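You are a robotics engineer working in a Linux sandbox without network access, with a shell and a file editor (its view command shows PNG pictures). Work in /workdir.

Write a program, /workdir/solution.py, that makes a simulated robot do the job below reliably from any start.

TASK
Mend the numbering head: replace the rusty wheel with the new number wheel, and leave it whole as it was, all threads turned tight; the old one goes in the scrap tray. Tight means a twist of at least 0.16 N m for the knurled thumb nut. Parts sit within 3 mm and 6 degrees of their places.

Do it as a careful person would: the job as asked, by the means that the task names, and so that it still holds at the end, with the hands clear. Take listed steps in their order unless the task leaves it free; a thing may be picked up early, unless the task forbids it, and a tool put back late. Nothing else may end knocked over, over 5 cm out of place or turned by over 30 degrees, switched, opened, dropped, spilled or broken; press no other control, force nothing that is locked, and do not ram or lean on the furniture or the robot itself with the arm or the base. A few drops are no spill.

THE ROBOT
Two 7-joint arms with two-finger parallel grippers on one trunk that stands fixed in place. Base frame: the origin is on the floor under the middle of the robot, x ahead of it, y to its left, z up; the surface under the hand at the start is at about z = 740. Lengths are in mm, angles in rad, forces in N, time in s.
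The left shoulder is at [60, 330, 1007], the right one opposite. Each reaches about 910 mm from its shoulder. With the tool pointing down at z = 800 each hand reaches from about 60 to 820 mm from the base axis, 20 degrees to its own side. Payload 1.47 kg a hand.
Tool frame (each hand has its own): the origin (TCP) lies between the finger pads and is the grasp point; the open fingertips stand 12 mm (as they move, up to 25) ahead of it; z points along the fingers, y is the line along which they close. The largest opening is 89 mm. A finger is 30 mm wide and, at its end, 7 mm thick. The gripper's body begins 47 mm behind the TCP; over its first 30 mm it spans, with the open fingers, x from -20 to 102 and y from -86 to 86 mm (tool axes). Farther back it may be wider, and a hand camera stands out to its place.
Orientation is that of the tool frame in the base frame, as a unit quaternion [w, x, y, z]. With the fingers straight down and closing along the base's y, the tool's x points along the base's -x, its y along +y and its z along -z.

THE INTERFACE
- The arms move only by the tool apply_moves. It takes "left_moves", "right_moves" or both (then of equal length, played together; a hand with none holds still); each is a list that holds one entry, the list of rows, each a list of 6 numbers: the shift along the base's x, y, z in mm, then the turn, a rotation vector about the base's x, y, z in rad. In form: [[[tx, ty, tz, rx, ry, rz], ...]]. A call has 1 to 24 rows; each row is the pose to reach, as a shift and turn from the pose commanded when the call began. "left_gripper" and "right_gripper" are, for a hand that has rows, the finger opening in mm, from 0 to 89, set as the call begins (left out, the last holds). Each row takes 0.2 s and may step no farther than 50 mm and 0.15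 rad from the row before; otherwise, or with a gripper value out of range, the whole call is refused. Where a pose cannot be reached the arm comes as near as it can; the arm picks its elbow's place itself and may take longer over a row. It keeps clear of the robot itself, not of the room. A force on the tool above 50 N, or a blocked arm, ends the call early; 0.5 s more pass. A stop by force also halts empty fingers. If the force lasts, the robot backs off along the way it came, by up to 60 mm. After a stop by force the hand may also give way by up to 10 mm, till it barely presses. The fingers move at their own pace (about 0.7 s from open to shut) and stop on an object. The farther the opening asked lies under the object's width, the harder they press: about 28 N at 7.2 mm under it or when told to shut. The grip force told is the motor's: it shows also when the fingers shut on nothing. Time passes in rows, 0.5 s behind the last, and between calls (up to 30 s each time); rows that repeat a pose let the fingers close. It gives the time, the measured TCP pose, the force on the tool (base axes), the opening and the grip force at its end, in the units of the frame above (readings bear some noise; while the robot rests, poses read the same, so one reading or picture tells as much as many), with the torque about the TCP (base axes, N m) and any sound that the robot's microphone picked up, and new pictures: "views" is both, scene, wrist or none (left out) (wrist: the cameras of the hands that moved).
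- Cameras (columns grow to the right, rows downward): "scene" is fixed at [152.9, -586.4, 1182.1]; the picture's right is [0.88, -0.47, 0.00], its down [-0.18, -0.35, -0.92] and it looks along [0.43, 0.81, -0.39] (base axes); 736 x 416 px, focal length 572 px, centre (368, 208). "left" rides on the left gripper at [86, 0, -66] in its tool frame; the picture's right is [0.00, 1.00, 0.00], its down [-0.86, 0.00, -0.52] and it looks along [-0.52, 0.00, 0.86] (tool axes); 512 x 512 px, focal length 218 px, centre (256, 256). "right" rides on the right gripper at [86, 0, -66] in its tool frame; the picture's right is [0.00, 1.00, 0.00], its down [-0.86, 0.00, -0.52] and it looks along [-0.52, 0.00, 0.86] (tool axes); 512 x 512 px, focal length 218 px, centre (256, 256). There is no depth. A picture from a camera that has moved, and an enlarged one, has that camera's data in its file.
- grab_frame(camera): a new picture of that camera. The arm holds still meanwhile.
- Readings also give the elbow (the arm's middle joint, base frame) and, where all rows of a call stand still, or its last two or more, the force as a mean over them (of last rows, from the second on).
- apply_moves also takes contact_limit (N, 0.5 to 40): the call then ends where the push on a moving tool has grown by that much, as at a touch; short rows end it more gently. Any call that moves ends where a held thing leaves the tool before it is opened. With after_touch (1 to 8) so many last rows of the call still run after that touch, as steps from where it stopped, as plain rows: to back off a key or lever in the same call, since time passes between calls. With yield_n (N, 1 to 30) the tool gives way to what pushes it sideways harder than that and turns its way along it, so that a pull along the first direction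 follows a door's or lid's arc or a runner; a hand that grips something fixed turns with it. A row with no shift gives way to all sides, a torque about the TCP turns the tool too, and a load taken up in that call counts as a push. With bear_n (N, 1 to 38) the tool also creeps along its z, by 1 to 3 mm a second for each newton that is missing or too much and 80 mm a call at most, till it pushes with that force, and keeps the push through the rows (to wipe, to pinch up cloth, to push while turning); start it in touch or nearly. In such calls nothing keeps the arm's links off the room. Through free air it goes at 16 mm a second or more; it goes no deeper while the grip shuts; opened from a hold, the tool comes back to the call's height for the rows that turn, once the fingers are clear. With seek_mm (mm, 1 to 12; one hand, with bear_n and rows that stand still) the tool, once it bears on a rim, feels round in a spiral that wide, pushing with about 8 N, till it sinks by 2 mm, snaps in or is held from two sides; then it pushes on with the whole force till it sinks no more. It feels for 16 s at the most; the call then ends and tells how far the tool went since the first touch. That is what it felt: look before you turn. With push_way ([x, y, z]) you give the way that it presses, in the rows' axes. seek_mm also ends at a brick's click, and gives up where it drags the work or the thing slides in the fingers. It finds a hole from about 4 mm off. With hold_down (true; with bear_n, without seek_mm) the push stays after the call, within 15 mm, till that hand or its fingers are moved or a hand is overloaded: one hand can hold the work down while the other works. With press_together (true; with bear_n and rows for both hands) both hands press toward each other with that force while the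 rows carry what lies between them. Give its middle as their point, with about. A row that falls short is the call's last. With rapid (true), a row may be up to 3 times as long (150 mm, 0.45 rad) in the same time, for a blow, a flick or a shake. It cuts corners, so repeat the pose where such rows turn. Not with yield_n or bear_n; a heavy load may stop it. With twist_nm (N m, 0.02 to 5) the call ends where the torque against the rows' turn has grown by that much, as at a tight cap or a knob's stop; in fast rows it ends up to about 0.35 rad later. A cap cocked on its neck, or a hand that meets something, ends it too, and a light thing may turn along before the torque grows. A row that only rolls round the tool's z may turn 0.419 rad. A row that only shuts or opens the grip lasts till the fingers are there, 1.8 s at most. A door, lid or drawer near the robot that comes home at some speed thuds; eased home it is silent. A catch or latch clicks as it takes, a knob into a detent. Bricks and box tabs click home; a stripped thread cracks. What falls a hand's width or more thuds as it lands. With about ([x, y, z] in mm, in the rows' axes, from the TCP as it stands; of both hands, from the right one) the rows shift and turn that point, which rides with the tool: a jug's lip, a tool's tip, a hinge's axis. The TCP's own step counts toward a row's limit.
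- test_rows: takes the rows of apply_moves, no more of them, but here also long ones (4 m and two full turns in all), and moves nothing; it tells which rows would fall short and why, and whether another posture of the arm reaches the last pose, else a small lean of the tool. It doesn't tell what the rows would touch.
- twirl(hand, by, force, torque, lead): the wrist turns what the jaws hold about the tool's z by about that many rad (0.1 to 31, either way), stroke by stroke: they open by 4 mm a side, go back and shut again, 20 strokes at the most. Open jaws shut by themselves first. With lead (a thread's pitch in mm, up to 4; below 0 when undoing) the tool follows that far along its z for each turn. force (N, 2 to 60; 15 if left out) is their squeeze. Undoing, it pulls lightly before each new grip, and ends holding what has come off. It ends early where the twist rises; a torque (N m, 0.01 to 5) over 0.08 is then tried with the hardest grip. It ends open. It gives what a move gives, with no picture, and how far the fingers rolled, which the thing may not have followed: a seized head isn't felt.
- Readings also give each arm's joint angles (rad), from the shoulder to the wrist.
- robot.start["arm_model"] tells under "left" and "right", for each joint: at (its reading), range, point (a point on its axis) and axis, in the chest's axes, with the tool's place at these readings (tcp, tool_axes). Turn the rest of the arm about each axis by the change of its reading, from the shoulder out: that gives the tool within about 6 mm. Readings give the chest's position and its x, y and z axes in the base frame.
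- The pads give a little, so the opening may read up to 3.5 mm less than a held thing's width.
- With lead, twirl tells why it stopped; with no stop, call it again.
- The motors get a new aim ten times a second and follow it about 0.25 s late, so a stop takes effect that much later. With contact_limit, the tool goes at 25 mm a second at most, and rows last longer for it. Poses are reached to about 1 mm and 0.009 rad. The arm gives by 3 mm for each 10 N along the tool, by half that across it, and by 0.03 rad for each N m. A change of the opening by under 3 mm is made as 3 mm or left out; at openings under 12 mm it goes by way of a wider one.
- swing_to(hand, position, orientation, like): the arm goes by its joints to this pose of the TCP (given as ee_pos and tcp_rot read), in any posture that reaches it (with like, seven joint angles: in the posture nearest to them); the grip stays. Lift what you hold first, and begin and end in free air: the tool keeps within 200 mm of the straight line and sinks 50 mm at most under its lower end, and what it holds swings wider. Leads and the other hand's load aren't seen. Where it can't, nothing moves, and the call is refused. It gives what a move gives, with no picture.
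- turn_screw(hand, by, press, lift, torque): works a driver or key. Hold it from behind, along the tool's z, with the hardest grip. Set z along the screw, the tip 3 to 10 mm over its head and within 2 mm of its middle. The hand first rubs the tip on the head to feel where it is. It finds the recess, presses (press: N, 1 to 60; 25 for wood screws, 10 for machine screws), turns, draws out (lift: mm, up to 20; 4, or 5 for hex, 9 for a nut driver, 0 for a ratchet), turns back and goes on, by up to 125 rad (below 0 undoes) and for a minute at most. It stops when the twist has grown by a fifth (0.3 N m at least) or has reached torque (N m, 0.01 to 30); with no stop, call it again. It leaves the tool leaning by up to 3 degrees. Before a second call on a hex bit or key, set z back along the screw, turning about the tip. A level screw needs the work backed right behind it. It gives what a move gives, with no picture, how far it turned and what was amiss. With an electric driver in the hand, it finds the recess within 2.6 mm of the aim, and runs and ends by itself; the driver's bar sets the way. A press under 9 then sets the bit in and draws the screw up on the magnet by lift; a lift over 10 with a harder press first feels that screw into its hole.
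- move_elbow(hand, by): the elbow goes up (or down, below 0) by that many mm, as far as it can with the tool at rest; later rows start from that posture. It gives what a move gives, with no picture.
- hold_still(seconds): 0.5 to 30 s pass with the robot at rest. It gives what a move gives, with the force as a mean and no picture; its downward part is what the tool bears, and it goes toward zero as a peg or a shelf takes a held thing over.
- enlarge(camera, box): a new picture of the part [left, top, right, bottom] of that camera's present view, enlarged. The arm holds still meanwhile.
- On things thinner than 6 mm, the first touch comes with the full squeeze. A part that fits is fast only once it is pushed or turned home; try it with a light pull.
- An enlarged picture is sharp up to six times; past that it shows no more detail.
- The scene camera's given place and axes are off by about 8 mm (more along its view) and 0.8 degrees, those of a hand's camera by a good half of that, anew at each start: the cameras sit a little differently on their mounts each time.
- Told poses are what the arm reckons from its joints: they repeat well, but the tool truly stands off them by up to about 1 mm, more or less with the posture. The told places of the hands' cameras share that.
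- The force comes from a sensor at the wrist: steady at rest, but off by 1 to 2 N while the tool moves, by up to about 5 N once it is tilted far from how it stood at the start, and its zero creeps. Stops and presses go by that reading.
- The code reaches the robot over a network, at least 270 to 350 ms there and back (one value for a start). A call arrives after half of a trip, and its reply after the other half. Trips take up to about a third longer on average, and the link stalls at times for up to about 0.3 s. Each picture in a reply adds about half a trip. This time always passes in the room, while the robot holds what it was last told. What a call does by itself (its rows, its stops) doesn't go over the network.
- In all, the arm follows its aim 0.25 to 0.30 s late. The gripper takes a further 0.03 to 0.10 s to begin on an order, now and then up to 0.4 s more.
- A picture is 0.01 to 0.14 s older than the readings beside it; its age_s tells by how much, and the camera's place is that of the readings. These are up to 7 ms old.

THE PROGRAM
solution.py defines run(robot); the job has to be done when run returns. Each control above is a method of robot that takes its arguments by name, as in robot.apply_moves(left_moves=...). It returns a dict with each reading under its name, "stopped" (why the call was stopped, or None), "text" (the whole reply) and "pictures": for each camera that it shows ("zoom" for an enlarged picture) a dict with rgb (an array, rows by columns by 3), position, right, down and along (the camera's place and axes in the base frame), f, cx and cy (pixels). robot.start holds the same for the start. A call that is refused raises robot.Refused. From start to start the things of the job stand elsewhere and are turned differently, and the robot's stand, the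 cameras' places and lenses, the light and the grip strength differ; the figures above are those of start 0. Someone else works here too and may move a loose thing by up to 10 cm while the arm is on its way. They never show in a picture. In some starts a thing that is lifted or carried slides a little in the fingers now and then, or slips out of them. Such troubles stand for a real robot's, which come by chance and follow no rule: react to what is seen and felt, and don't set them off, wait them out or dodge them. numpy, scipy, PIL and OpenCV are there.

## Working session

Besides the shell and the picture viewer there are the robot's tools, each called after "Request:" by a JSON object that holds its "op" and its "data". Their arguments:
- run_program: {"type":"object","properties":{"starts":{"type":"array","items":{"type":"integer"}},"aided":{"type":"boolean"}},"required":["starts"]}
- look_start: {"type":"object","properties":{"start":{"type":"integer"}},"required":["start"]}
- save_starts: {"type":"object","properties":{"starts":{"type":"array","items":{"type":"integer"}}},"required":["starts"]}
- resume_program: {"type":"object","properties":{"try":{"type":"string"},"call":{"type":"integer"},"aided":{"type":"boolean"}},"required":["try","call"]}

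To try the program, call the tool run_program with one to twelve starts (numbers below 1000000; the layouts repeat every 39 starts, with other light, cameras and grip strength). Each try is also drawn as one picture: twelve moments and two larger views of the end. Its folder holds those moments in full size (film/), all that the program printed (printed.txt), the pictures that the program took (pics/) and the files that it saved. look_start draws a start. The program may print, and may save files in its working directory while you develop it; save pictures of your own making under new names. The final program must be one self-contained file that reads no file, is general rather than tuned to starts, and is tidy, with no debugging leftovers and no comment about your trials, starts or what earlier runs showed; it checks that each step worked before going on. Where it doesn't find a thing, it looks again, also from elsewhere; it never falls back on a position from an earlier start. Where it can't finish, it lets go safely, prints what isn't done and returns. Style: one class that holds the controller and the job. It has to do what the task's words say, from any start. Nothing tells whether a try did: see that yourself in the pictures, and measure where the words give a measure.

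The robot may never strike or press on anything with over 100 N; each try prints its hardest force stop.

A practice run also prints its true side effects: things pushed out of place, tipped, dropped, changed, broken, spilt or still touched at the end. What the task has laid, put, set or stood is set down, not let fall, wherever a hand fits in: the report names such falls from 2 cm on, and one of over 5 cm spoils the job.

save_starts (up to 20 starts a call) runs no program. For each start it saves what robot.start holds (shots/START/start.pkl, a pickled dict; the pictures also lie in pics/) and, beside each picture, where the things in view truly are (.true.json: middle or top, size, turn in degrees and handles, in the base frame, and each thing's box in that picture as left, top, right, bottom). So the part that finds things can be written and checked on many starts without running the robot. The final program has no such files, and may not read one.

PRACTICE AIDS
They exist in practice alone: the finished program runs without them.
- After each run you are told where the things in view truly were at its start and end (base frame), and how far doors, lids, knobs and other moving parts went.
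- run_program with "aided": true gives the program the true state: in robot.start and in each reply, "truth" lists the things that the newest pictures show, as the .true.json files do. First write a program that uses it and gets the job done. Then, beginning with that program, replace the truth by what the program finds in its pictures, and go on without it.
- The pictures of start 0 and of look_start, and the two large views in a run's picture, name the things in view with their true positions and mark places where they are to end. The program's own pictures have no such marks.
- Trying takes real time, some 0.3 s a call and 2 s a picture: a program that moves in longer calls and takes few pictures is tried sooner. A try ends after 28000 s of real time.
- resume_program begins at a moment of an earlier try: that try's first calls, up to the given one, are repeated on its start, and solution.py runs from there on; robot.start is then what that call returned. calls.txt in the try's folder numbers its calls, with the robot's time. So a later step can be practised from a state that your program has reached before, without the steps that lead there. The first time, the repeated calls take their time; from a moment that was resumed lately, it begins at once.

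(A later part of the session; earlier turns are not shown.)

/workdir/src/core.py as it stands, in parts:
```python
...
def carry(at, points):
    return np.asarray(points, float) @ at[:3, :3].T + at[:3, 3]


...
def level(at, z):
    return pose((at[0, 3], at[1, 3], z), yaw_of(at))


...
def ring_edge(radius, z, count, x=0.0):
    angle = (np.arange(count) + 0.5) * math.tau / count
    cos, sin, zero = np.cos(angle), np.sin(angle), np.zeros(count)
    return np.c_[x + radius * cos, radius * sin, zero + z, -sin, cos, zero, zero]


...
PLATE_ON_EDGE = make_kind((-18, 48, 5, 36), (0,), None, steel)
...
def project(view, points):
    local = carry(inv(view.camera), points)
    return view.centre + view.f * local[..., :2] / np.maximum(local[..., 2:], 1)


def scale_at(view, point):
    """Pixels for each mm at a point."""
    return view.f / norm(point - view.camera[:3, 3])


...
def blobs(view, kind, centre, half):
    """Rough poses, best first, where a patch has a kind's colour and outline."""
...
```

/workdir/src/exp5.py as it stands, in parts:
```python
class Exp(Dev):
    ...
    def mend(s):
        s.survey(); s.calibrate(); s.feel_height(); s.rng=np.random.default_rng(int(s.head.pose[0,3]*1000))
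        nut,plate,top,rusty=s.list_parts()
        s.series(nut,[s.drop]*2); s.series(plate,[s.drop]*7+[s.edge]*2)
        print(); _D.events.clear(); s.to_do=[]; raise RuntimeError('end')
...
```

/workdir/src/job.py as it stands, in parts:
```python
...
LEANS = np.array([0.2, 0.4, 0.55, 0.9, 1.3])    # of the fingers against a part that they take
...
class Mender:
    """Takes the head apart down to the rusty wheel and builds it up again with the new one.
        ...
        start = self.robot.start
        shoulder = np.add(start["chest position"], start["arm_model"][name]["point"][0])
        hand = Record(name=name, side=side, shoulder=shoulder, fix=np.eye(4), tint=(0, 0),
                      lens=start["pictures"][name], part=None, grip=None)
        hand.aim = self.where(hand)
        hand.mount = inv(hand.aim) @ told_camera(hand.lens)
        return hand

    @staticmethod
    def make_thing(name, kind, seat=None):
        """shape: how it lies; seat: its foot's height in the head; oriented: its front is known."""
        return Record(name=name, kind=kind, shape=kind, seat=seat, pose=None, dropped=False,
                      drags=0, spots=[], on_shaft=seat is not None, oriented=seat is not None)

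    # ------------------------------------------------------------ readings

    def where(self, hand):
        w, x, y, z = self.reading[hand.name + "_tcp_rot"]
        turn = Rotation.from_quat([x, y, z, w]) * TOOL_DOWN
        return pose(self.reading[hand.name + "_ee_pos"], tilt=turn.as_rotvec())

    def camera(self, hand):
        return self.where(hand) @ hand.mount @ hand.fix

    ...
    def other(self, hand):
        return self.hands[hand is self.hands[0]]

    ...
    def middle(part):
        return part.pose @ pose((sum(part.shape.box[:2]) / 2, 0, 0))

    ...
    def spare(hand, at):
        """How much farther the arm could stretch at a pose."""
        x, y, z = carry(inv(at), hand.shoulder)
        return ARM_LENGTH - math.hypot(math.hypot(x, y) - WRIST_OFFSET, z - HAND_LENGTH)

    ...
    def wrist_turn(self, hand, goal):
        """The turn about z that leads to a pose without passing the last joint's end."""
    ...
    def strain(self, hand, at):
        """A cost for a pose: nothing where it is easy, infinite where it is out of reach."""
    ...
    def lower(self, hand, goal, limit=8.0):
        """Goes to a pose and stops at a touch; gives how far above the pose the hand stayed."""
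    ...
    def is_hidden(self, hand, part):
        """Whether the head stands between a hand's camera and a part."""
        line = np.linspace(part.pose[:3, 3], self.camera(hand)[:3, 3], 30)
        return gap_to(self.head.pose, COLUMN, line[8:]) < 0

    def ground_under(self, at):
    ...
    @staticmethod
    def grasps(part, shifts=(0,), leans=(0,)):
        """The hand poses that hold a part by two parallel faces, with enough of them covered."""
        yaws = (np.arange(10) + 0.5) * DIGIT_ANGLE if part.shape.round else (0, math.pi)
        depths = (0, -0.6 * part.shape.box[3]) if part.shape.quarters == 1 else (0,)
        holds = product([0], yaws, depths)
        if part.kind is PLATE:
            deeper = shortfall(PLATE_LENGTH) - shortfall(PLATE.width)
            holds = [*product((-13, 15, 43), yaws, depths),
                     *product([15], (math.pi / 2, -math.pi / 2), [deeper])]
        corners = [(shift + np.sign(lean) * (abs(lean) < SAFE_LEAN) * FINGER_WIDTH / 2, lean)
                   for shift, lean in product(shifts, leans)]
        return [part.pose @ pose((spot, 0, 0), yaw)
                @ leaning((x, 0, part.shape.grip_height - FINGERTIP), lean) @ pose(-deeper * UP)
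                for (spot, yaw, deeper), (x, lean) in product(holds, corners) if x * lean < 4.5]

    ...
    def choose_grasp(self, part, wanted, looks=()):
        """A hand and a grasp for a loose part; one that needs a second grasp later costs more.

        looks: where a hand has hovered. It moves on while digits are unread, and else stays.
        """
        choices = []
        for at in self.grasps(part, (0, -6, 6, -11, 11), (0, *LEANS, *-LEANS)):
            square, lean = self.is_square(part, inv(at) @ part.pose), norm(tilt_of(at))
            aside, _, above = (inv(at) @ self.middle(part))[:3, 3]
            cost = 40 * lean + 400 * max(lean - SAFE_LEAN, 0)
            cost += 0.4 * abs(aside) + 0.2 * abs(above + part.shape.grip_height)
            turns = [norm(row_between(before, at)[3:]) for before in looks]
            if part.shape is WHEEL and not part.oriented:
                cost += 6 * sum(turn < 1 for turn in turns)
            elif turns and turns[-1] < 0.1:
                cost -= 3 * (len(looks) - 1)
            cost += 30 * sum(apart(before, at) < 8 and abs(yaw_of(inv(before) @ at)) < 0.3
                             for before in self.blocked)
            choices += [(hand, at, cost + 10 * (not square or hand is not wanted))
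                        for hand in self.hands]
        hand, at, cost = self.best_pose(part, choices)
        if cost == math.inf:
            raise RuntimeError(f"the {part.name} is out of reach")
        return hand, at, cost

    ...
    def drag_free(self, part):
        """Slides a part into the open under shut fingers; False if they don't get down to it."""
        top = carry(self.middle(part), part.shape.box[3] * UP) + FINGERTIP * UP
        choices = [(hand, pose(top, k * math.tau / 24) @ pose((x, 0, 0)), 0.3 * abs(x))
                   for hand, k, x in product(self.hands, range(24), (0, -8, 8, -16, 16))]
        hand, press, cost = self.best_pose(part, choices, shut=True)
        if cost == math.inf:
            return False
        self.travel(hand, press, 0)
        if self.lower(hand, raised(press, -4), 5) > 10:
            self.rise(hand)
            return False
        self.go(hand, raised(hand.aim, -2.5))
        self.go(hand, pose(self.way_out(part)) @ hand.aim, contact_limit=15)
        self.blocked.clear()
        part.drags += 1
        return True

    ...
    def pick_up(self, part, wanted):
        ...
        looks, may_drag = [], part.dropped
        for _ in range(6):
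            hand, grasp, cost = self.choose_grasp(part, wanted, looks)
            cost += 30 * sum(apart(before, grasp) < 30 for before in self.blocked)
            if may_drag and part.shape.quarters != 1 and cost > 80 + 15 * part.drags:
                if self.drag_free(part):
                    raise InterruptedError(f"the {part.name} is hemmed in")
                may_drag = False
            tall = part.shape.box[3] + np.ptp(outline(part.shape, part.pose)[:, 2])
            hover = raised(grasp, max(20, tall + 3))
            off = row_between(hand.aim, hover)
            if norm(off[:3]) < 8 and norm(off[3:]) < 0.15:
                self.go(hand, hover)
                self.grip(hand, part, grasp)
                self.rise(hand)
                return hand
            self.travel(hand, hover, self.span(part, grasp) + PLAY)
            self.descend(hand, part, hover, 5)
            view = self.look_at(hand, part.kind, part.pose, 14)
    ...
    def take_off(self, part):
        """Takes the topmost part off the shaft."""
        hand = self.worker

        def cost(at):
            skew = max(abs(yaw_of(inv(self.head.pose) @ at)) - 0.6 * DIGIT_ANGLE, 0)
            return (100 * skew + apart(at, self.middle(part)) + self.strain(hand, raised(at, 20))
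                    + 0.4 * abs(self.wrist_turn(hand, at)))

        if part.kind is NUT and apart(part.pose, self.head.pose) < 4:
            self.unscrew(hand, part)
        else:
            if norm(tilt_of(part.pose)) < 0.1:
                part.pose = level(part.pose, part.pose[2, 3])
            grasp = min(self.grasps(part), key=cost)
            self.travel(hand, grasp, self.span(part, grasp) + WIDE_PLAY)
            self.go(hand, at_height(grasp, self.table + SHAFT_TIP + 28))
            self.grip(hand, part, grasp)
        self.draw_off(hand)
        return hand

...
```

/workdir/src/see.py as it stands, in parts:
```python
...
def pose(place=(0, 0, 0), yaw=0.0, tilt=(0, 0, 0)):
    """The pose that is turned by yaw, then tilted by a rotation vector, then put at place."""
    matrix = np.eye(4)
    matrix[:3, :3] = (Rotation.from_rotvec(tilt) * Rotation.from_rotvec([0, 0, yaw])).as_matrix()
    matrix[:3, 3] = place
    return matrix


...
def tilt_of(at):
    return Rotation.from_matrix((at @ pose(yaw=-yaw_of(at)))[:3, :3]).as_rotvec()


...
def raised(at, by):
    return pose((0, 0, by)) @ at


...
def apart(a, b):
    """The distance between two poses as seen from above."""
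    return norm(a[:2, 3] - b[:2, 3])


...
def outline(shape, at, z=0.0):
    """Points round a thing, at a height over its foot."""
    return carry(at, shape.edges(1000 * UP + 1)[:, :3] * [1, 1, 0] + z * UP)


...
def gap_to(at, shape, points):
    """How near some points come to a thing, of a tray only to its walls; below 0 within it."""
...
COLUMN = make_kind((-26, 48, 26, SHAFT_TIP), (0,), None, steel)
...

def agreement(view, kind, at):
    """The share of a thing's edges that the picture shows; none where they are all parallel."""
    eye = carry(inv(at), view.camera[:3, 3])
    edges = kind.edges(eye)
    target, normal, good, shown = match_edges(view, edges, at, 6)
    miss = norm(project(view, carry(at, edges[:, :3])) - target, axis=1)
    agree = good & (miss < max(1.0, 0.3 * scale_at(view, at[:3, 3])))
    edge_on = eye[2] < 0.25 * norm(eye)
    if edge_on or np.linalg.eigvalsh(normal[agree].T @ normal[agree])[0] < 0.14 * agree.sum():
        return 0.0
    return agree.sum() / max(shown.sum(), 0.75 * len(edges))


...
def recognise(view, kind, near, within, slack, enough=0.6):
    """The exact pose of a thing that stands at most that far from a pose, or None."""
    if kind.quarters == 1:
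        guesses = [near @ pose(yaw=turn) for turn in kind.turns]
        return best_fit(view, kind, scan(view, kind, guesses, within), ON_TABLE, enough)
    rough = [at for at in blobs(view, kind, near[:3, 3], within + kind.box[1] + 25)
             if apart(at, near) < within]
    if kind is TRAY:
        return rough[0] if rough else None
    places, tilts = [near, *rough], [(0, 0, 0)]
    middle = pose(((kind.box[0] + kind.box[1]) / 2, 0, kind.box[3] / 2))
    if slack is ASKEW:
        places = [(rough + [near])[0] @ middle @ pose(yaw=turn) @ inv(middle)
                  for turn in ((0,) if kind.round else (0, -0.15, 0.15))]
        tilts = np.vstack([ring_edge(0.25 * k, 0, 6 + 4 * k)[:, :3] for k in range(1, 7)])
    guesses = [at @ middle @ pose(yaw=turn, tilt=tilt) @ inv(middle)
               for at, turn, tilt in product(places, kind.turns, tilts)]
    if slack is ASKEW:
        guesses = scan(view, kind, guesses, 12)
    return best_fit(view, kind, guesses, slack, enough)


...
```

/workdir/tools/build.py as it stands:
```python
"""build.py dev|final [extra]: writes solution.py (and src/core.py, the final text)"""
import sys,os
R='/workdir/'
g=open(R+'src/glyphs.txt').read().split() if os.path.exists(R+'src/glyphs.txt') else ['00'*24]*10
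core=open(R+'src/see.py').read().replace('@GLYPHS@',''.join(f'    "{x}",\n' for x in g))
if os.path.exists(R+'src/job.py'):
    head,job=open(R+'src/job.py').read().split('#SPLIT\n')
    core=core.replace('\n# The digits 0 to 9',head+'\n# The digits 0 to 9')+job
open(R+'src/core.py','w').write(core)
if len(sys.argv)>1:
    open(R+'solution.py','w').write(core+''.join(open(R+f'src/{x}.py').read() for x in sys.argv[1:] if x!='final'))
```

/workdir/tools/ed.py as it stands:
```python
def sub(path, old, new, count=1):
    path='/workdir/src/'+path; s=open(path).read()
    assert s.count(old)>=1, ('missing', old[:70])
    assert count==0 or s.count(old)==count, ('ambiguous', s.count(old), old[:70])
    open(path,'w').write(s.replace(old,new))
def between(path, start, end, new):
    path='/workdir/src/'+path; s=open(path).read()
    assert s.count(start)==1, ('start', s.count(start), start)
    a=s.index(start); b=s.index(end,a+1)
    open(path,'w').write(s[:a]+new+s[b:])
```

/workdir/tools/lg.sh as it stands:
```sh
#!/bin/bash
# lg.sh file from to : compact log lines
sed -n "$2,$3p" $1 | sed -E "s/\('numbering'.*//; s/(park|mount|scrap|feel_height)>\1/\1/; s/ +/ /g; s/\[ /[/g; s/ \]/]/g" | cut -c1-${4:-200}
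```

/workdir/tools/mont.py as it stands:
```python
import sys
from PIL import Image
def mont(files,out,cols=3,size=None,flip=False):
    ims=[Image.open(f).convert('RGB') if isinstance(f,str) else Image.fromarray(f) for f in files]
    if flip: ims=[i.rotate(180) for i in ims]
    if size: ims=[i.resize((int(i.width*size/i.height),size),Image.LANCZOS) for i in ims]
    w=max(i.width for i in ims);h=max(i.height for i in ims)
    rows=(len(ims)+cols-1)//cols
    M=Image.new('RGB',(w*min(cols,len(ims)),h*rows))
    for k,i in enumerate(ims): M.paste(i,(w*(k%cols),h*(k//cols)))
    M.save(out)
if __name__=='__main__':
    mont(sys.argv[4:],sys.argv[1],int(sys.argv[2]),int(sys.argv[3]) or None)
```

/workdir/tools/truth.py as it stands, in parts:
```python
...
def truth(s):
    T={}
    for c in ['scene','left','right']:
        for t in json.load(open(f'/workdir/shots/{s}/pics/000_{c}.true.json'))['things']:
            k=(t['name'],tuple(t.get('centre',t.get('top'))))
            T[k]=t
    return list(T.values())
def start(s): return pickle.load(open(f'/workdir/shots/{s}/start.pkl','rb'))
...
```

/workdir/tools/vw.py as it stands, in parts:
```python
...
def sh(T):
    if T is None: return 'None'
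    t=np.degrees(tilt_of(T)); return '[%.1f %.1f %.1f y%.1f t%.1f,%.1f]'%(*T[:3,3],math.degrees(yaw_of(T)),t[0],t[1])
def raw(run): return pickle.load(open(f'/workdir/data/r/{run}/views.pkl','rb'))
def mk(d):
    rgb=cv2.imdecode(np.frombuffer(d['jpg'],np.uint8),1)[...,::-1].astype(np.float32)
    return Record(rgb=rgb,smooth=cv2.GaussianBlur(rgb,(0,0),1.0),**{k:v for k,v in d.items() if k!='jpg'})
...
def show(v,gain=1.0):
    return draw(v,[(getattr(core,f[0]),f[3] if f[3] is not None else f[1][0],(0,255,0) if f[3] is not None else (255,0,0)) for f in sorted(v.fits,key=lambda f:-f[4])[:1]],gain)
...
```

```bash
cd /workdir && bash tools/lg.sh data/r/031_7/log.txt 89 104 210; echo; bash tools/lg.sh data/r/031_19/log.txt 364 380 210; echo; bash tools/lg.sh data/r/031_3/log.txt 248 330 170 | grep -vE "travel|cross|rise" | head -60
```

```text
== FIND thumb nut real 394
75 134s l find>find>see_on_shaft>cross>rise [690.5 58.1 904.7 y-134.6 t0.1,0.3] aim[0.6 0.6 0.7] F[0.1 -0.3 -0.1] M0.0 o43.2 j-0.5,0.9,1.05 
76 138s l find>find>see_on_shaft>cross [680.1 57.4 906.0 y70.2 t0.2,-0.0] aim[-0.1 0.2 -0.2] F[0. -0.2 -0.1] M0.0 o56.3 j-0.1,1.0,-1.53 
77 140s l find>find>see_on_shaft>cross [677.9 57.6 905.4 y39.3 t0.0,-0.0] aim[-0.1 -0.2 0.3] F[-0.1 -0.3 0.] M0.0 o56.3 j0.0,1.0,-2.04 
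78 LOOK p16 l find>find>see_on_shaft>see_head
 FIT p16 STAND q1.00 n1 [678.2 57.0 740.2 y21.2 t-0.1,-0.1]
79 LOOK p17 l find>find>see_on_shaft>look_at
 FIT p17 NUT q0.24 n28 None
 FIT p17 NUT q1.00 n8 [689.7 57.8 842.8 y0.2 t-1.3,17.8]
== find None
80 143s l take_off>take_off>cross [638.9 83.6 905.3 y18.2 t-1.5,17.6] aim[0.7 -0.1 0.3] F[0.4 0.7 -0.5] M0.04 o43.2 j0.1,0.7,-2.44 
81 145s l take_off>take_off [645.4 80.5 901.9 y18.2 t-1.4,17.7] aim[0. 0. 0.] F[0.4 0.2 -0.5] M0.01 o43.2 j0.1,0.4,-2.43 left hand out of reach, approached as far as the arm can: row 1 (row 1: the arm is stretc
82 146s l take_off>take_off>grip>descend>lower [645.5 80.4 901.6 y18.2 t-1.5,17.6] aim[0. 0. 0.] F[0.3 0.3 -0.4] M0.02 o43.2 j0.1,0.3,-2.43 left hand out of reach, approached as far as the arm can: row 1 (row 1
83 147s l take_off>take_off>grip>descend>lower [646.6 80.4 899.6 y18.2 t-1.5,17.5] aim[0. 0. 0.] F[0.1 0.3 -0.1] M0.02 o43.2 j0.1,0.3,-2.43 left hand out of reach, approached as far as the arm can: row 1 (row 1
== SETBACK the hand met something on its way to the thumb nut
== FIND thumb nut real 405

== FIND end plate real 893
242 482s l find>find>see_on_shaft>cross [604.5 -28.5 904.9 y23.8 t-0.1,0.1] aim[-0.3 -0.8 -0.1] F[0.4 0.8 0.] M0.0 o56.3 j0.6,1.2,-1.91 
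243 LOOK p62 l find>find>see_on_shaft>see_head
 FIT p62 STAND q0.99 n1 [604.2 -29.2 739.6 y23.7 t0.0,-0.1]
244 LOOK p63 l find>find>see_on_shaft>look_at ('end plate', [620.0, -25.0, 849.0], -70.0, 28)
 FIT p63 PLATE q0.29 n42 None
 FIT p63 PLATE q0.98 n8 [605.8 -30.0 848.4 y23.1 t14.9,23.2]
== find None
245 490s l take_off>take_off>cross [537.2 4.3 905.0 y22.9 t14.9,23.2] aim[-0.4 0. -0.1] F[0.9 1.4 0.7] M0.1 o51.1 j0.6,0.7,-1.99 
246 491s l take_off>take_off [541.5 0.4 902.8 y22.9 t15.0,23.2] aim[0. 0. 0.] F[0.5 0.9 0.4] M0.07 o51.1 j0.5,0.5,-2.02 left hand out of reach, approached as far as the arm can: row 1 (row 1: the arm is stretch
247 492s l take_off>take_off>grip>descend>lower [543.0 0.8 901.5 y22.9 t15.0,23.1] aim[0. 0. 0.] F[0.4 1.1 0.2] M0.09 o51.1 j0.5,0.4,-2.03 left hand out of reach, approached as far as the arm can: row 1 (row 1:
248 494s l take_off>take_off>grip>descend>lower [543.6 0.6 900.4 y23.0 t14.9,23.1] aim[0. 0. 0.] F[0.3 0.7 0.3] M0.05 o51.1 j0.5,0.4,-2.04 left hand out of reach, approached as far as the arm can: row 1 (row 1:
== SETBACK the hand met something on its way to the end plate
== FIND end plate real 912
249 496s l find>find>see_on_shaft>cross [603.9 -29.6 905.1 y23.9 t0.1,0.0] aim[0.2 0.3 -0.2] F[0.4 1. 0.1] M0.0 o56.3 j0.6,1.2,-1.92 
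250 LOOK p64 l find>find>see_on_shaft>see_head
 FIT p64 STAND q0.99 n1 [604.2 -29.3 739.4 y23.7 t0.0,-0.1]

== FIND end plate real 625
171 LOOK p47 r find>find>see_on_shaft>see_head
 FIT p47 STAND q0.85 n7 [567.9 -135.3 740.4 y-33.5 t-0.1,-0.2]
172 LOOK p48 r find>find>see_on_shaft>look_at
 FIT p48 PLATE q0.18 n42 None
 FIT p48 PLATE q0.49 n56 None
 BEST r [583.2 -132.8 791.0 y-117.6 t-20.3,10.6] 154.1
174 LOOK p49 r find>find>search>sight>spot
175 LOOK p50 r find>find>search>sight>look_at
 FIT p50 PLATE q0.58 n28 None
 FIT p50 PLATE q0.59 n56 None
176 LOOK p51 r find>find>search>sight>look_at ('number wh', [567.0, -135.0, 778.0], -124.0, 0)
 FIT p51 PLATE q0.50 n14 None
 FIT p51 PLATE q0.27 n56 None
177 LOOK p52 r find>find>search>sight>look_at ('end plate', [603.0, -84.0, 782.0], -94.0, 90)
 FIT p52 PLATE q0.21 n14 None
 FIT p52 PLATE q0.56 n56 None
178 LOOK p53 r find>find>search>sight>look_at
 FIT p53 PLATE q0.30 n28 None
 FIT p53 PLATE q0.31 n56 None
179 LOOK p54 r find>find>search>sight>look_at
 FIT p54 PLATE q0.15 n14 None
180 LOOK p55 r find>find>search>sight>look_at
 FIT p55 PLATE q0.24 n28 None
181 LOOK p56 r find>find>search>sight>look_at
 FIT p56 PLATE q0.06 n42 None
183 LOOK p57 r find>find>search>sight>spot
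184 LOOK p58 r find>find>search>sight>look_at ('number wh', [567.0, -135.0, 778.0], -124.0, 0)
 FIT p58 PLATE q0.53 n28 None
 FIT p58 PLATE q0.44 n56 None
185 LOOK p59 r find>find>search>sight>look_at
 FIT p59 PLATE q0.22 n14 None
 FIT p59 PLATE q0.45 n56 None
186 LOOK p60 r find>find>search>sight>look_at
 FIT p60 PLATE q0.30 n28 None
 FIT p60 PLATE q0.43 n56 None
187 LOOK p61 r find>find>search>sight>look_at
 FIT p61 PLATE q0.23 n14 None
 FIT p61 PLATE q0.40 n56 None
188 LOOK p62 r find>find>search>sight>look_at ('new numbe', [618.0, -388.0, 746.0], -147.0, 0)
 FIT p62 PLATE q0.21 n28 None
190 LOOK p63 r find>find>search>sight>spot
191 LOOK p64 r find>find>search>sight>look_at
 FIT p64 PLATE q0.47 n56 None
 FIT p64 PLATE q0.64 n56 [575.4 -162.1 786.3 y146.0 t-0.8,-1.7]
192 LOOK p65 r find>find>search>sight>look_at
 FIT p65 PLATE q0.30 n42 None
 FIT p65 PLATE q0.39 n56 None
193 LOOK p66 r find>find>search>sight>look_at
 FIT p66 PLATE q0.30 n14 None
 FIT p66 PLATE q0.34 n56 None
194 LOOK p67 r find>find>search>sight>look_at ('new numbe', [618.0, -388.0, 746.0], -147.0, 0)
 FIT p67 PLATE q0.21 n28 None
195 LOOK p68 r find>find>search>sight>look_at
 FIT p68 PLATE q0.42 n42 None
196 LOOK p69 r find>find>search>sight>look_at
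 FIT p69 PLATE q0.03 n28 None
197 LOOK p70 r find>find>search>sight>look_at
 FIT p70 PLATE q0.28 n14 None
198 LOOK p71 r find>find>search>sight>look_at
```

```bash
cd /workdir && grep -E "LOOK.*(end plate|spot)" data/r/031_25/log.txt | awk '{print $3, ($5~/spot/)?"S":"P"}' | tr '\n' ' '; echo; grep -E "LOOK.*(end plate|spot)" data/r/031_3/log.txt | awk '{print $3, ($5~/spot/)?"S":"P"}' | head -40 | tr '\n' ' '; python3 tools/vw.py a1 031_3:49,50,52,57,63,64
```

```text
p2 S p4 S p6 S p8 S p24 S p28 S p34 P p35 P p38 S p42 P p43 S p53 S p58 S p67 S p75 S p82 S p90 S p96 S p106 S p116 S p125 S p134 S p141 S p148 S 
p2 S p4 S p6 S p12 S p31 P p32 P p35 S p42 S p45 P p46 P p49 S p52 P p57 S p63 S p72 S p75 P p76 P p77 S p85 S p86 P p91 S p93 P p94 S p95 P p102 S p103 P p104 P p105 S p106 P p112 S p113 P p118 S p120 P p121 S p122 P p128 S p129 P p134 S p136 P p137 S 
```

View /workdir/view/a1.png

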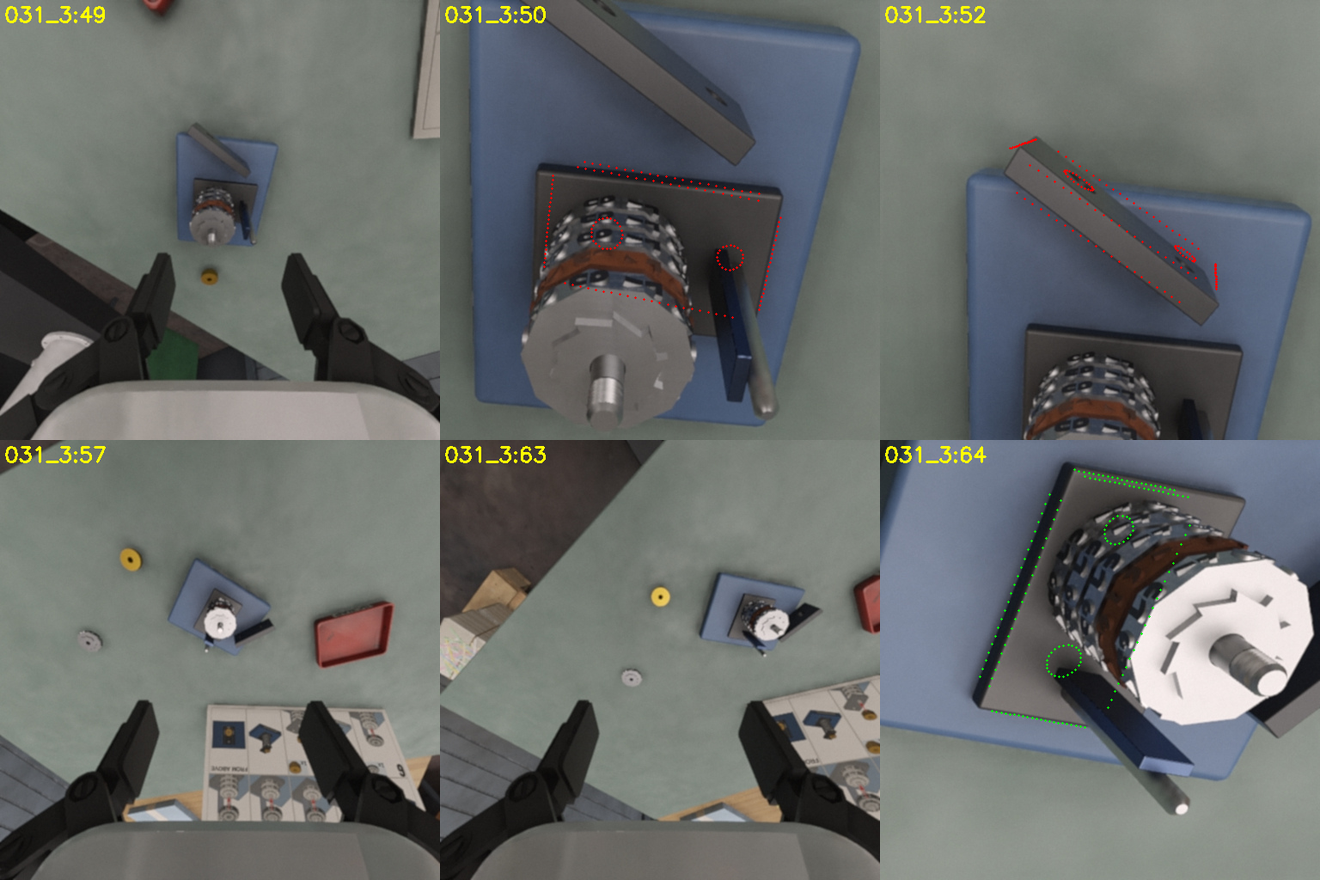

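```bash
cd /workdir && grep -nE "FIT p(7[2-9]|8[0-9]|9[0-9]|10[0-9]) PLATE.*\[|SETBACK|BEST" data/r/031_3/log.txt | awk -F: '$1>330 && $1<560' | cut -c1-110 | head -30; python3 tools/vw.py a1 031_3:75,76,86 031_25:38,42,43,53,58
```

```text
336:    FIT p76 PLATE q0.67 n14 [601.2 -67.4 781.7 y-64.7 t38.4,-80.0]
337:    BEST l [589.5 -89.8 797.7 y25.6 t6.5,-12.8] 300.5
341:== SETBACK the hand met something on its way to the end plate
343:    BEST r [590.9 -45.8 766.2 y-64.7 t0.0,0.0] 240.5
384:    FIT p92 PLATE q0.80 n56 [600.4 -68.5 780.6 y-64.2 t38.7,-80.8]
386:    BEST r [588.4 -90.8 796.5 y-154.4 t6.4,-13.7] 311.3
387:    BEST r [599.6 -85.5 805.6 y-120.0 t0.0,0.0] 1.9
396:== SETBACK the end plate is no longer where it was seen
398:    BEST r [589.9 -46.9 766.2 y-64.2 t0.0,0.0] 234.4
423:    FIT p103 PLATE q0.78 n56 [600.2 -68.9 782.0 y-64.4 t38.5,-80.8]
425:    BEST l [588.2 -91.1 798.0 y25.5 t6.3,-13.6] 341.7
426:    BEST r [599.4 -85.9 807.1 y-120.0 t0.0,0.0] 2.1
435:    FIT p104 PLATE q0.69 n14 [600.9 -67.7 781.9 y-64.9 t38.2,-80.5]
436:    BEST l [589.1 -90.0 797.9 y25.4 t6.5,-13.1] 337.3
440:== SETBACK the hand met something on its way to the end plate
442:    BEST r [590.7 -45.9 766.2 y-64.9 t0.0,0.0] 227.9
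452:    FIT p107 PLATE q0.66 n56 [565.3 -116.8 776.2 y-31.4 t0.5,-5.5]
484:    BEST r [588.6 -90.6 796.7 y-154.3 t6.4,-13.7] 340.9
485:    BEST r [599.8 -85.2 805.7 y-120.0 t0.0,0.0] 1.8
494:== SETBACK the end plate is no longer where it was seen
496:    BEST r [590.1 -46.6 766.2 y-64.2 t0.0,0.0] 241.5
537:    BEST l [588.4 -90.8 796.6 y25.7 t6.3,-13.7] 370.6
538:    BEST r [599.6 -85.5 805.6 y-120.0 t0.0,0.0] 1.9
548:    BEST l [589.6 -89.5 797.8 y25.5 t6.3,-12.7] 363.3
552:== SETBACK the hand met something on its way to the end plate
554:    BEST r [591.0 -45.6 766.2 y-64.7 t0.0,0.0] 239.7
```

View /workdir/view/a1.png

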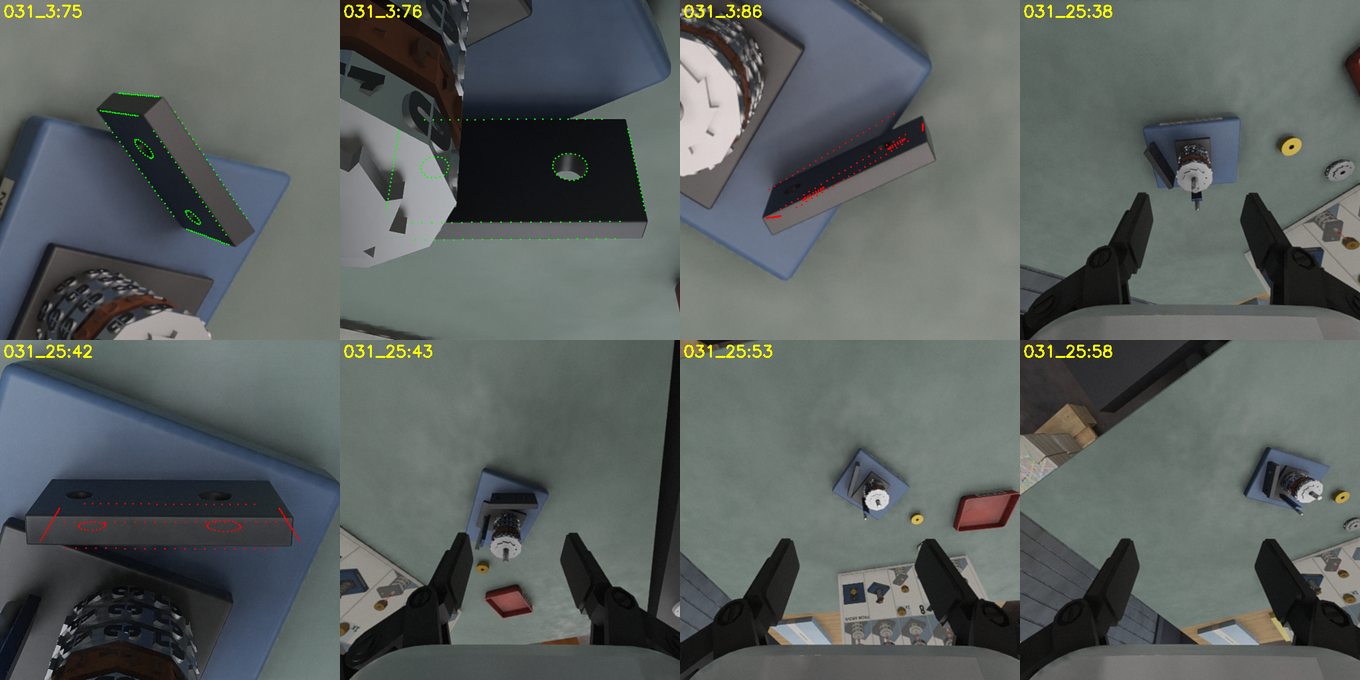

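```bash
cd /workdir && cat > /tmp/t4.py <<'E'
import sys,time,glob; sys.path.insert(0,'/workdir/tools')
from vw import *
from multiprocessing import Pool
cv2.setNumThreads(1)
NM={'PLATE':'end plate','NUT':'knurled','WHEEL':'number wheel','RUSTY':'rusty'}
def cands(v,d,k):
    area=level(d['hand'],740)[:3,3],1.5*(v.camera[2,3]-740); out=[]
    for s in (k,*(k.fallen[1:] or [PLATE_ON_EDGE])):
        out+=[carry(at,[sum(s.box[:2])/2,0,.6*s.box[3]]) for at in blobs(v,s,*area) if project(v,at[:3,3])[1]<.56*512][:5]
    return out
def job(run):
    out=[]
    try: R=raw(run)['views']
    except Exception: return out
    head=None; seen={}
    for p,d in enumerate(R[:-1]):
        for f in d['fits']:
            if f[0]=='STAND' and f[3] is not None: head=level(f[3],740)
        if head is None or not d['stack'].endswith('spot') or not d['truth'] or not R[p+1]['fits']: continue
        name=R[p+1]['fits'][0][0]
        if name not in NM: continue
        T=[np.array(t['centre']) for t in d['truth'] if 'centre' in t and NM[name] in t['name'] and 25<norm(t['centre'][:2]-head[:2,3])<105]
        if not T: continue
        key=tuple(np.round(T[0]/10)); seen[key]=seen.get(key,0)+1
        if seen[key]>4: continue
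        k=getattr(core,name); r=[]
        for mode in (0,1,2):
            v=mk(d)
            if mode:
                foot=[(x,y,30) for x in(-26,48) for y in(-26,26)]
                top=max([t['centre'][2] for t in d['truth'] if 'wheel' in t['name'] and norm(t['centre'][:2]-head[:2,3])<5]+[802])+6-740
                sets=[np.vstack([foot,ring_edge(22,92,12)[:,:3]])] if mode==1 else [foot,np.vstack([ring_edge(22,z,12)[:,:3] for z in(32,top)])]
                for s in sets: cv2.fillConvexPoly(v.rgb,cv2.convexHull(np.int32(np.rint(project(v,carry(head,s))))),(0,0,60))
            c=cands(v,d,k); r.append(any(norm(project(v,x)-project(v,T[0]))/scale_at(v,T[0])<15 for x in c))
        out.append((run,p,name,*r))
    return out
runs=sorted(os.path.basename(r) for r in glob.glob('/workdir/data/r/0[23]*'))
with Pool(4) as P: res=sum(P.map(job,runs),[])
for n in NM:
    a=np.array([r[3:] for r in res if r[2]==n]); print(n,len(a),a.sum(axis=0))
print([r for r in res if r[0]=='031_25'])
E
OMP_NUM_THREADS=1 python3 /tmp/t4.py
```

```text
PLATE 69 [67 67 67]
NUT 58 [57 56 57]
WHEEL 47 [42 42 43]
RUSTY 8 [8 8 8]
[('031_25', 38, 'PLATE', True, True, True), ('031_25', 43, 'PLATE', False, True, True), ('031_25', 53, 'PLATE', True, True, True), ('031_25', 58, 'PLATE', False, False, False), ('031_25', 67, 'PLATE', True, True, True)]
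```

```bash
cd /workdir && cat > /tmp/t5.py <<'E'
import sys,time,glob; sys.path.insert(0,'/workdir/tools')
from vw import *
R=raw('031_25')['views']; T=np.array([421,-227,782.]); ims=[]
for p,d in enumerate(R):
    if p<38 or not d['stack'].endswith('look_at'): continue
    v=mk(d); u=project(v,T)
    if (abs(u-256)<200).all():
        print(p,u,[(f[0],round(f[4],2),sh(f[1][0])) for f in d['fits']][-1:]); im=show(v); cv2.putText(im,str(p),(5,25),0,.8,(255,255,0),2); ims.append(im)
mont(ims[:12],'/workdir/view/a1.png',4,330)
E
python3 /tmp/t5.py | head -20
```

```text
39 [ 81.56 373.35] [('PLATE', np.float64(0.58), '[434.3 -184.6 766.0 y50.0 t21.5,-37.2]')]
40 [306.89 328.97] [('PLATE', 0.0, '[400.8 -219.2 769.2 y-11.4 t49.7,-51.5]')]
41 [261.27 264.42] [('PLATE', np.float64(0.78), '[404.0 -224.2 779.8 y-16.4 t-79.5,32.8]')]
42 [247.33 258.81] [('PLATE', 0.0, '[404.5 -223.8 780.7 y-23.4 t-82.8,35.5]')]
44 [395.43 159.84] [('PLATE', np.float64(0.51), '[424.6 -213.9 774.5 y-38.6 t-49.4,29.0]')]
55 [223.74 193.63] [('PLATE', 0.0, '[486.9 -182.2 764.6 y-115.0 t-71.5,-3.4]')]
56 [148.37  99.84] [('PLATE', np.float64(0.29), '[485.9 -181.9 764.6 y-115.0 t-71.5,-3.4]')]
59 [139.35 344.18] [('PLATE', np.float64(0.44), '[391.8 -204.2 770.7 y68.6 t67.2,53.6]')]
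60 [182.65 251.96] [('PLATE', np.float64(0.47), '[442.6 -187.2 773.6 y-28.6 t59.1,-62.4]')]
69 [278.27 261.79] [('PLATE', np.float64(0.37), '[454.2 -232.6 780.7 y73.6 t-31.1,-29.6]')]
70 [252.91 394.13] [('PLATE', np.float64(0.38), '[463.8 -196.9 776.6 y-108.6 t14.9,24.4]')]
76 [ 68.58 189.32] [('PLATE', np.float64(0.32), '[452.9 -191.3 792.9 y13.6 t-37.1,77.5]')]
77 [187.11 203.7 ] [('PLATE', np.float64(0.32), '[440.6 -209.4 764.2 y-3.6 t-19.6,-53.9]')]
78 [107.79  65.01] [('PLATE', np.float64(0.32), '[447.0 -199.2 763.6 y-3.6 t-23.1,-82.8]')]
92 [256.21 266.6 ] [('PLATE', np.float64(0.39), '[466.1 -205.2 778.3 y-115.0 t13.0,-6.1]')]
94 [164.98  84.27] [('PLATE', np.float64(0.33), '[473.5 -199.5 768.2 y-106.4 t-37.1,77.5]')]
107 [264.14 252.02] [('PLATE', np.float64(0.32), '[468.8 -211.0 791.9 y171.4 t-46.3,-72.4]')]
108 [235.59 452.78] [('PLATE', np.float64(0.53), '[446.6 -179.3 768.5 y-130.0 t-11.8,26.1]')]
109 [217.18 368.52] [('PLATE', np.float64(0.5), '[446.9 -179.1 768.5 y-130.0 t-11.8,26.1]')]
110 [126.96 428.64] [('PLATE', np.float64(0.49), '[456.6 -222.1 777.6 y45.0 t-14.1,2.2]')]
```

View /workdir/view/a1.png

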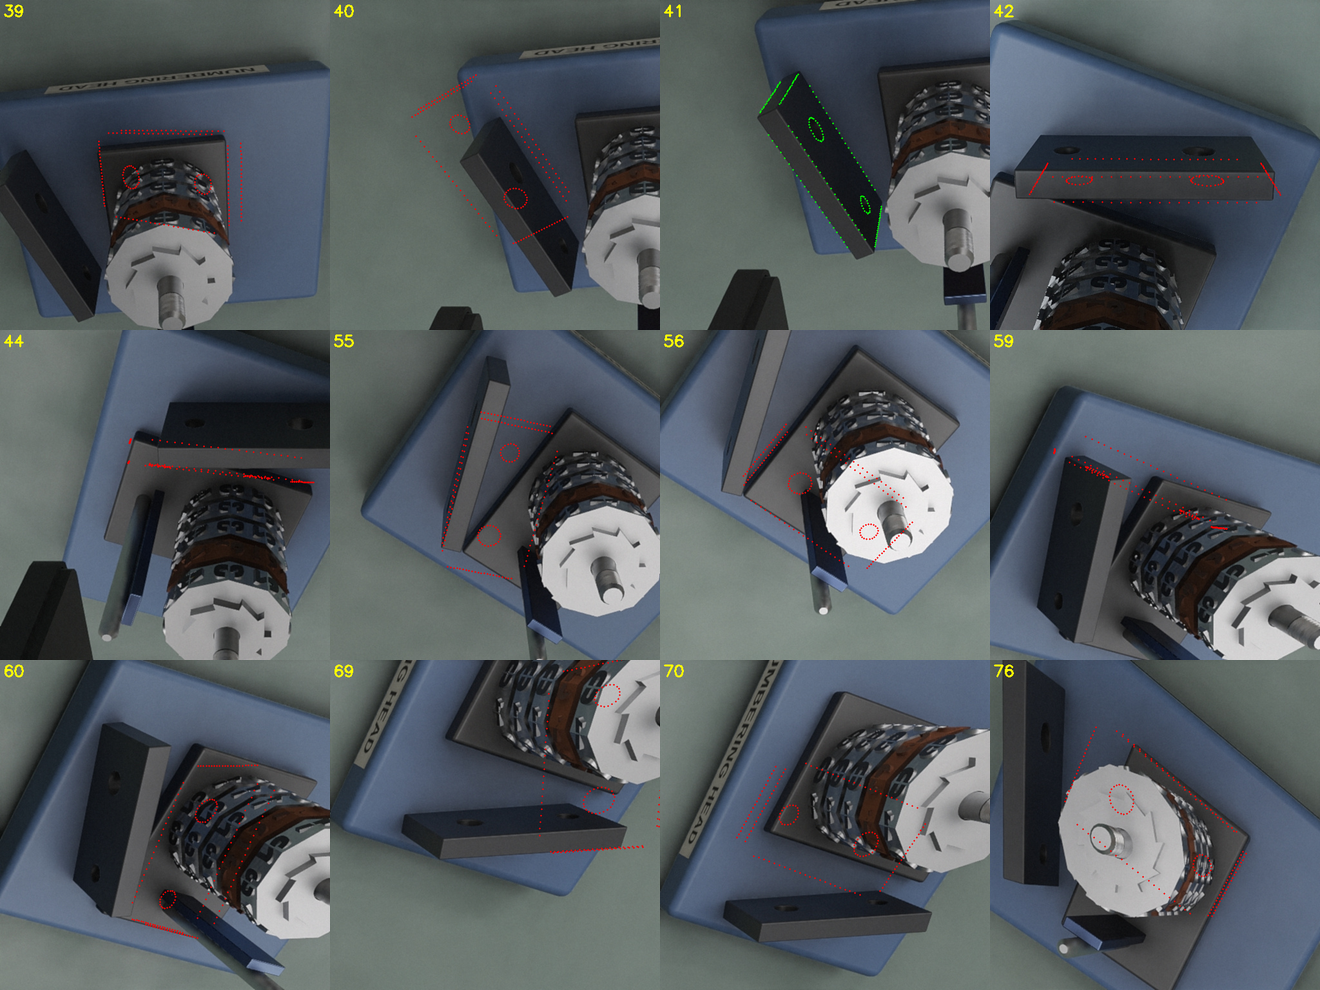

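```bash
cd /workdir && n=$(grep -n "LOOK p41" data/r/031_25/log.txt | cut -d: -f1); bash tools/lg.sh data/r/031_25/log.txt $n $((n+14)) 170; cat > /tmp/e2.py <<'E'
import sys; sys.path.insert(0,'/workdir/tools')
from ed import *
sub('see.py','''def agreement(view, kind, at):
    """The share of a thing's edges that the picture shows; none where they are all parallel."""
    eye = carry(inv(at), view.camera[:3, 3])
    edges = kind.edges(eye)
''','''def shows_top(camera, at):
    eye = carry(inv(at), camera[:3, 3])
    return eye[2] > 0.25 * norm(eye)


def agreement(view, kind, at):
    """The share of a thing's edges that the picture shows; none where they are all parallel."""
    edges = kind.edges(carry(inv(at), view.camera[:3, 3]))
''')
sub('see.py','''    edge_on = eye[2] < 0.25 * norm(eye)
    if edge_on or np.linalg.eigvalsh(normal[agree].T @ normal[agree])[0] < 0.14 * agree.sum():
        return 0.0
''','''    crosswise = np.linalg.eigvalsh(normal[agree].T @ normal[agree])[0]
    if crosswise < 0.14 * agree.sum() or not shows_top(view.camera, at):
        return 0.0
''')
sub('see.py','''        places = [(rough + [near])[0] @ middle @ pose(yaw=turn) @ inv(middle)
                  for turn in ((0,) if kind.round else (0, -0.15, 0.15))]
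''','''        places = [at @ middle @ pose(yaw=turn) @ inv(middle)
                  for at, turn in product(places[:2], (0,) if kind.round else (0, -0.15, 0.15))]
''')
sub('job.py','''        """Whether the head stands between a hand's camera and a part."""
        line = np.linspace(part.pose[:3, 3], self.camera(hand)[:3, 3], 30)
        return gap_to(self.head.pose, COLUMN, line[8:]) < 0
''','''        """Whether a part's top faces away from a hand's camera, or the head stands between."""
        camera = self.camera(hand)
        line = np.linspace(part.pose[:3, 3], camera[:3, 3], 30)
        return not shows_top(camera, part.pose) or gap_to(self.head.pose, COLUMN, line[8:]) < 0
''')
sub('job.py','''    @staticmethod
    def span(part, grasp):''','''    @staticmethod
    def slant(part):
        """How much higher one side of a part lies than the other."""
        return np.ptp(outline(part.shape, part.pose)[:, 2])

    @staticmethod
    def span(part, grasp):''')
sub('job.py','''            tall = part.shape.box[3] + np.ptp(outline(part.shape, part.pose)[:, 2])
            hover = raised(grasp, max(20, tall + 3))
''','''            hover = raised(grasp, max(20, part.shape.box[3] + self.slant(part) + 3))
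''')
sub('job.py','if self.lower(hand, raised(press, -4), 5) > 10:','if self.lower(hand, raised(press, -4), 5) > 10 + self.slant(part) / 2:')
sub('job.py','''            return (100 * skew + apart(at, self.middle(part)) + self.strain(hand, raised(at, 20))
                    + 0.4 * abs(self.wrist_turn(hand, at)))
''','''            return (200 * (skew + norm(tilt_of(at))) + apart(at, self.middle(part))
                    + self.strain(hand, raised(at, 20)) + 0.4 * abs(self.wrist_turn(hand, at)))
''')
sub('job.py','grasp = min(self.grasps(part), key=cost)','grasp = min(self.grasps(part), key=cost)')
sub('job.py','def grasps(part, shifts=(0,), leans=(0,)):','def grasps(part, shifts=(0,)):')
sub('job.py','for shift, lean in product(shifts, leans)]','for shift, lean in product(shifts, (0, *LEANS, *-LEANS))]')
sub('job.py','self.grasps(part, (0, -6, 6, -11, 11), (0, *LEANS, *-LEANS))','self.grasps(part, (0, -6, 6, -11, 11))')
E
python3 /tmp/e2.py; grep -n "grasps(" src/job.py
```

```text
160 LOOK p41 r find>find>search>sight>look_at
 FIT p41 PLATE q0.22 n14 None
 FIT p41 PLATE q0.78 n56 [404.5 -223.8 780.7 y-23.4 t-82.8,35.5]
== find None
 BEST l [426.3 -210.8 796.5 y66.8 t-14.4,6.0] 305.0
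 BEST l [417.4 -229.3 805.6 y60.0 t0.0,0.0] 4.4
161 302s r pick_up>pick_up>drag_free>rest>cross [440.0 -460.5 1079.5 y-55.7 t-0.1,0.1] aim[0. 0.4 0.] F[-0.2 -0.4 0.2] M0.01 o70.5 j-0.1,2.0,-2.48 
162 307s l pick_up>pick_up>drag_free>cross [418.5 -228.5 905.1 y60.0 t0.2,0.1] aim[-1. -0.7 -0.4] F[-0.1 0.3 0.1] M0.02 o0.0 j0.3,1.1,-1.00 
163 311s l pick_up>pick_up>drag_free>lower [418.5 -229.1 824.2 y60.0 t0.2,0.1] aim[-1.1 -0.2 0.] F[0.2 -0.2 0.9] M0.01 o0.0 j0.3,1.2,-0.98 CONTACT
164 313s l pick_up>pick_up>drag_free>lower [418.2 -229.3 824.3 y59.9 t0.2,0.1] aim[-0.8 -0. 0.] F[-0.6 -0.1 1.8] M0.01 o0.0 j0.3,1.2,-0.98 CONTACT
165 315s l pick_up>pick_up>drag_free>rise [418.1 -229.1 902.2 y60.0 t0.0,0.2] aim[-0.6 -0.2 1.6] F[0. 0.1 0.2] M0.02 o0.0 j0.3,1.1,-0.99 
166 317s l pick_up>pick_up>cross [425.8 -211.4 903.9 y66.8 t-14.8,6.1] aim[0.5 0.5 0.4] F[-0.4 -0.2 0.6] M0.02 o76.7 j0.4,1.5,-1.07 
167 320s l pick_up>pick_up>descend>lower [426.4 -210.6 842.5 y66.8 t-14.6,6.1] aim[-0.1 -0.2 0.8] F[-0.1 -0.2 0.4] M0.01 o76.7 j0.4,1.5,-1.09 
168 LOOK p42 l pick_up>pick_up>look_at ('end plate', [421.0, -227.0, 782.0], 8.0, 90)
 FIT p42 PLATE q0.00 n14 None
647:    def grasps(part, shifts=(0,)):
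675:        for at in self.grasps(part, (0, -6, 6, -11, 11)):
819:            grasp = min(self.grasps(part), key=cost)
```

```bash
cd /workdir && python3 - <<'E'
import sys; sys.path.insert(0,'/workdir/tools')
from ed import *
sub('job.py','def grasps(part, shifts=(0,)):','def grasps(part):')
sub('job.py','product(shifts, (0, *LEANS, *-LEANS))]','product((0, -6, 6, -11, 11), (0, *LEANS, *-LEANS))]')
sub('job.py','self.grasps(part, (0, -6, 6, -11, 11))','self.grasps(part)')
E
python3 tools/build.py; cat tools/truth.py; cat > /tmp/t6.py <<'E'
import sys; sys.path.insert(0,'/workdir/tools')
from vw import *
from truth import *
out=[]
for s in range(39):
    m=Mender(Record(start=start(s))); T=truth(s); n=[t for t in (T.values() if isinstance(T,dict) else T) if 'nut' in t['name']][0]
    at=pose((*n['centre'][:2],740+92+45.5)); out.append(round(max(m.spare(h,at) for h in m.hands)))
print(sorted(out))
E
python3 /tmp/t6.py
```

```text
import json,glob,pickle
def truth(s):
    T={}
    for c in ['scene','left','right']:
        for t in json.load(open(f'/workdir/shots/{s}/pics/000_{c}.true.json'))['things']:
            k=(t['name'],tuple(t.get('centre',t.get('top'))))
            T[k]=t
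    return list(T.values())
def start(s): return pickle.load(open(f'/workdir/shots/{s}/start.pkl','rb'))
if __name__=='__main__':
  for s in range(39):
    T=truth(s); st=start(s)
    print('---',s,st['left_ee_pos'],st['right_ee_pos'],st['chest position'],st['pictures']['scene']['position'],st['pictures']['scene']['f'],st['pictures']['left']['f'])
    for t in sorted(T,key=lambda t:t['name']):
        if t['name'] in('scrap',):continue
        print('    ',t['name'],t['centre'],t['size'],t['yaw'],t.get('tilt'))
[16, 21, 39, 39, 46, 48, 62, 65, 71, 73, 76, 82, 84, 90, 91, 94, 103, 104, 112, 115, 121, 126, 127, 127, 152, 152, 157, 166, 167, 172, 187, 205, 206, 209, 216, 217, 222, 237, 291]
```

```bash
cd /workdir && sed -i 's/s.series(plate,\[s.drop\]\*7+\[s.edge\]\*2)/s.series(plate,[s.drop]*6)/' src/exp5.py && python3 tools/build.py dev exp5
```

```text
(no output)
```

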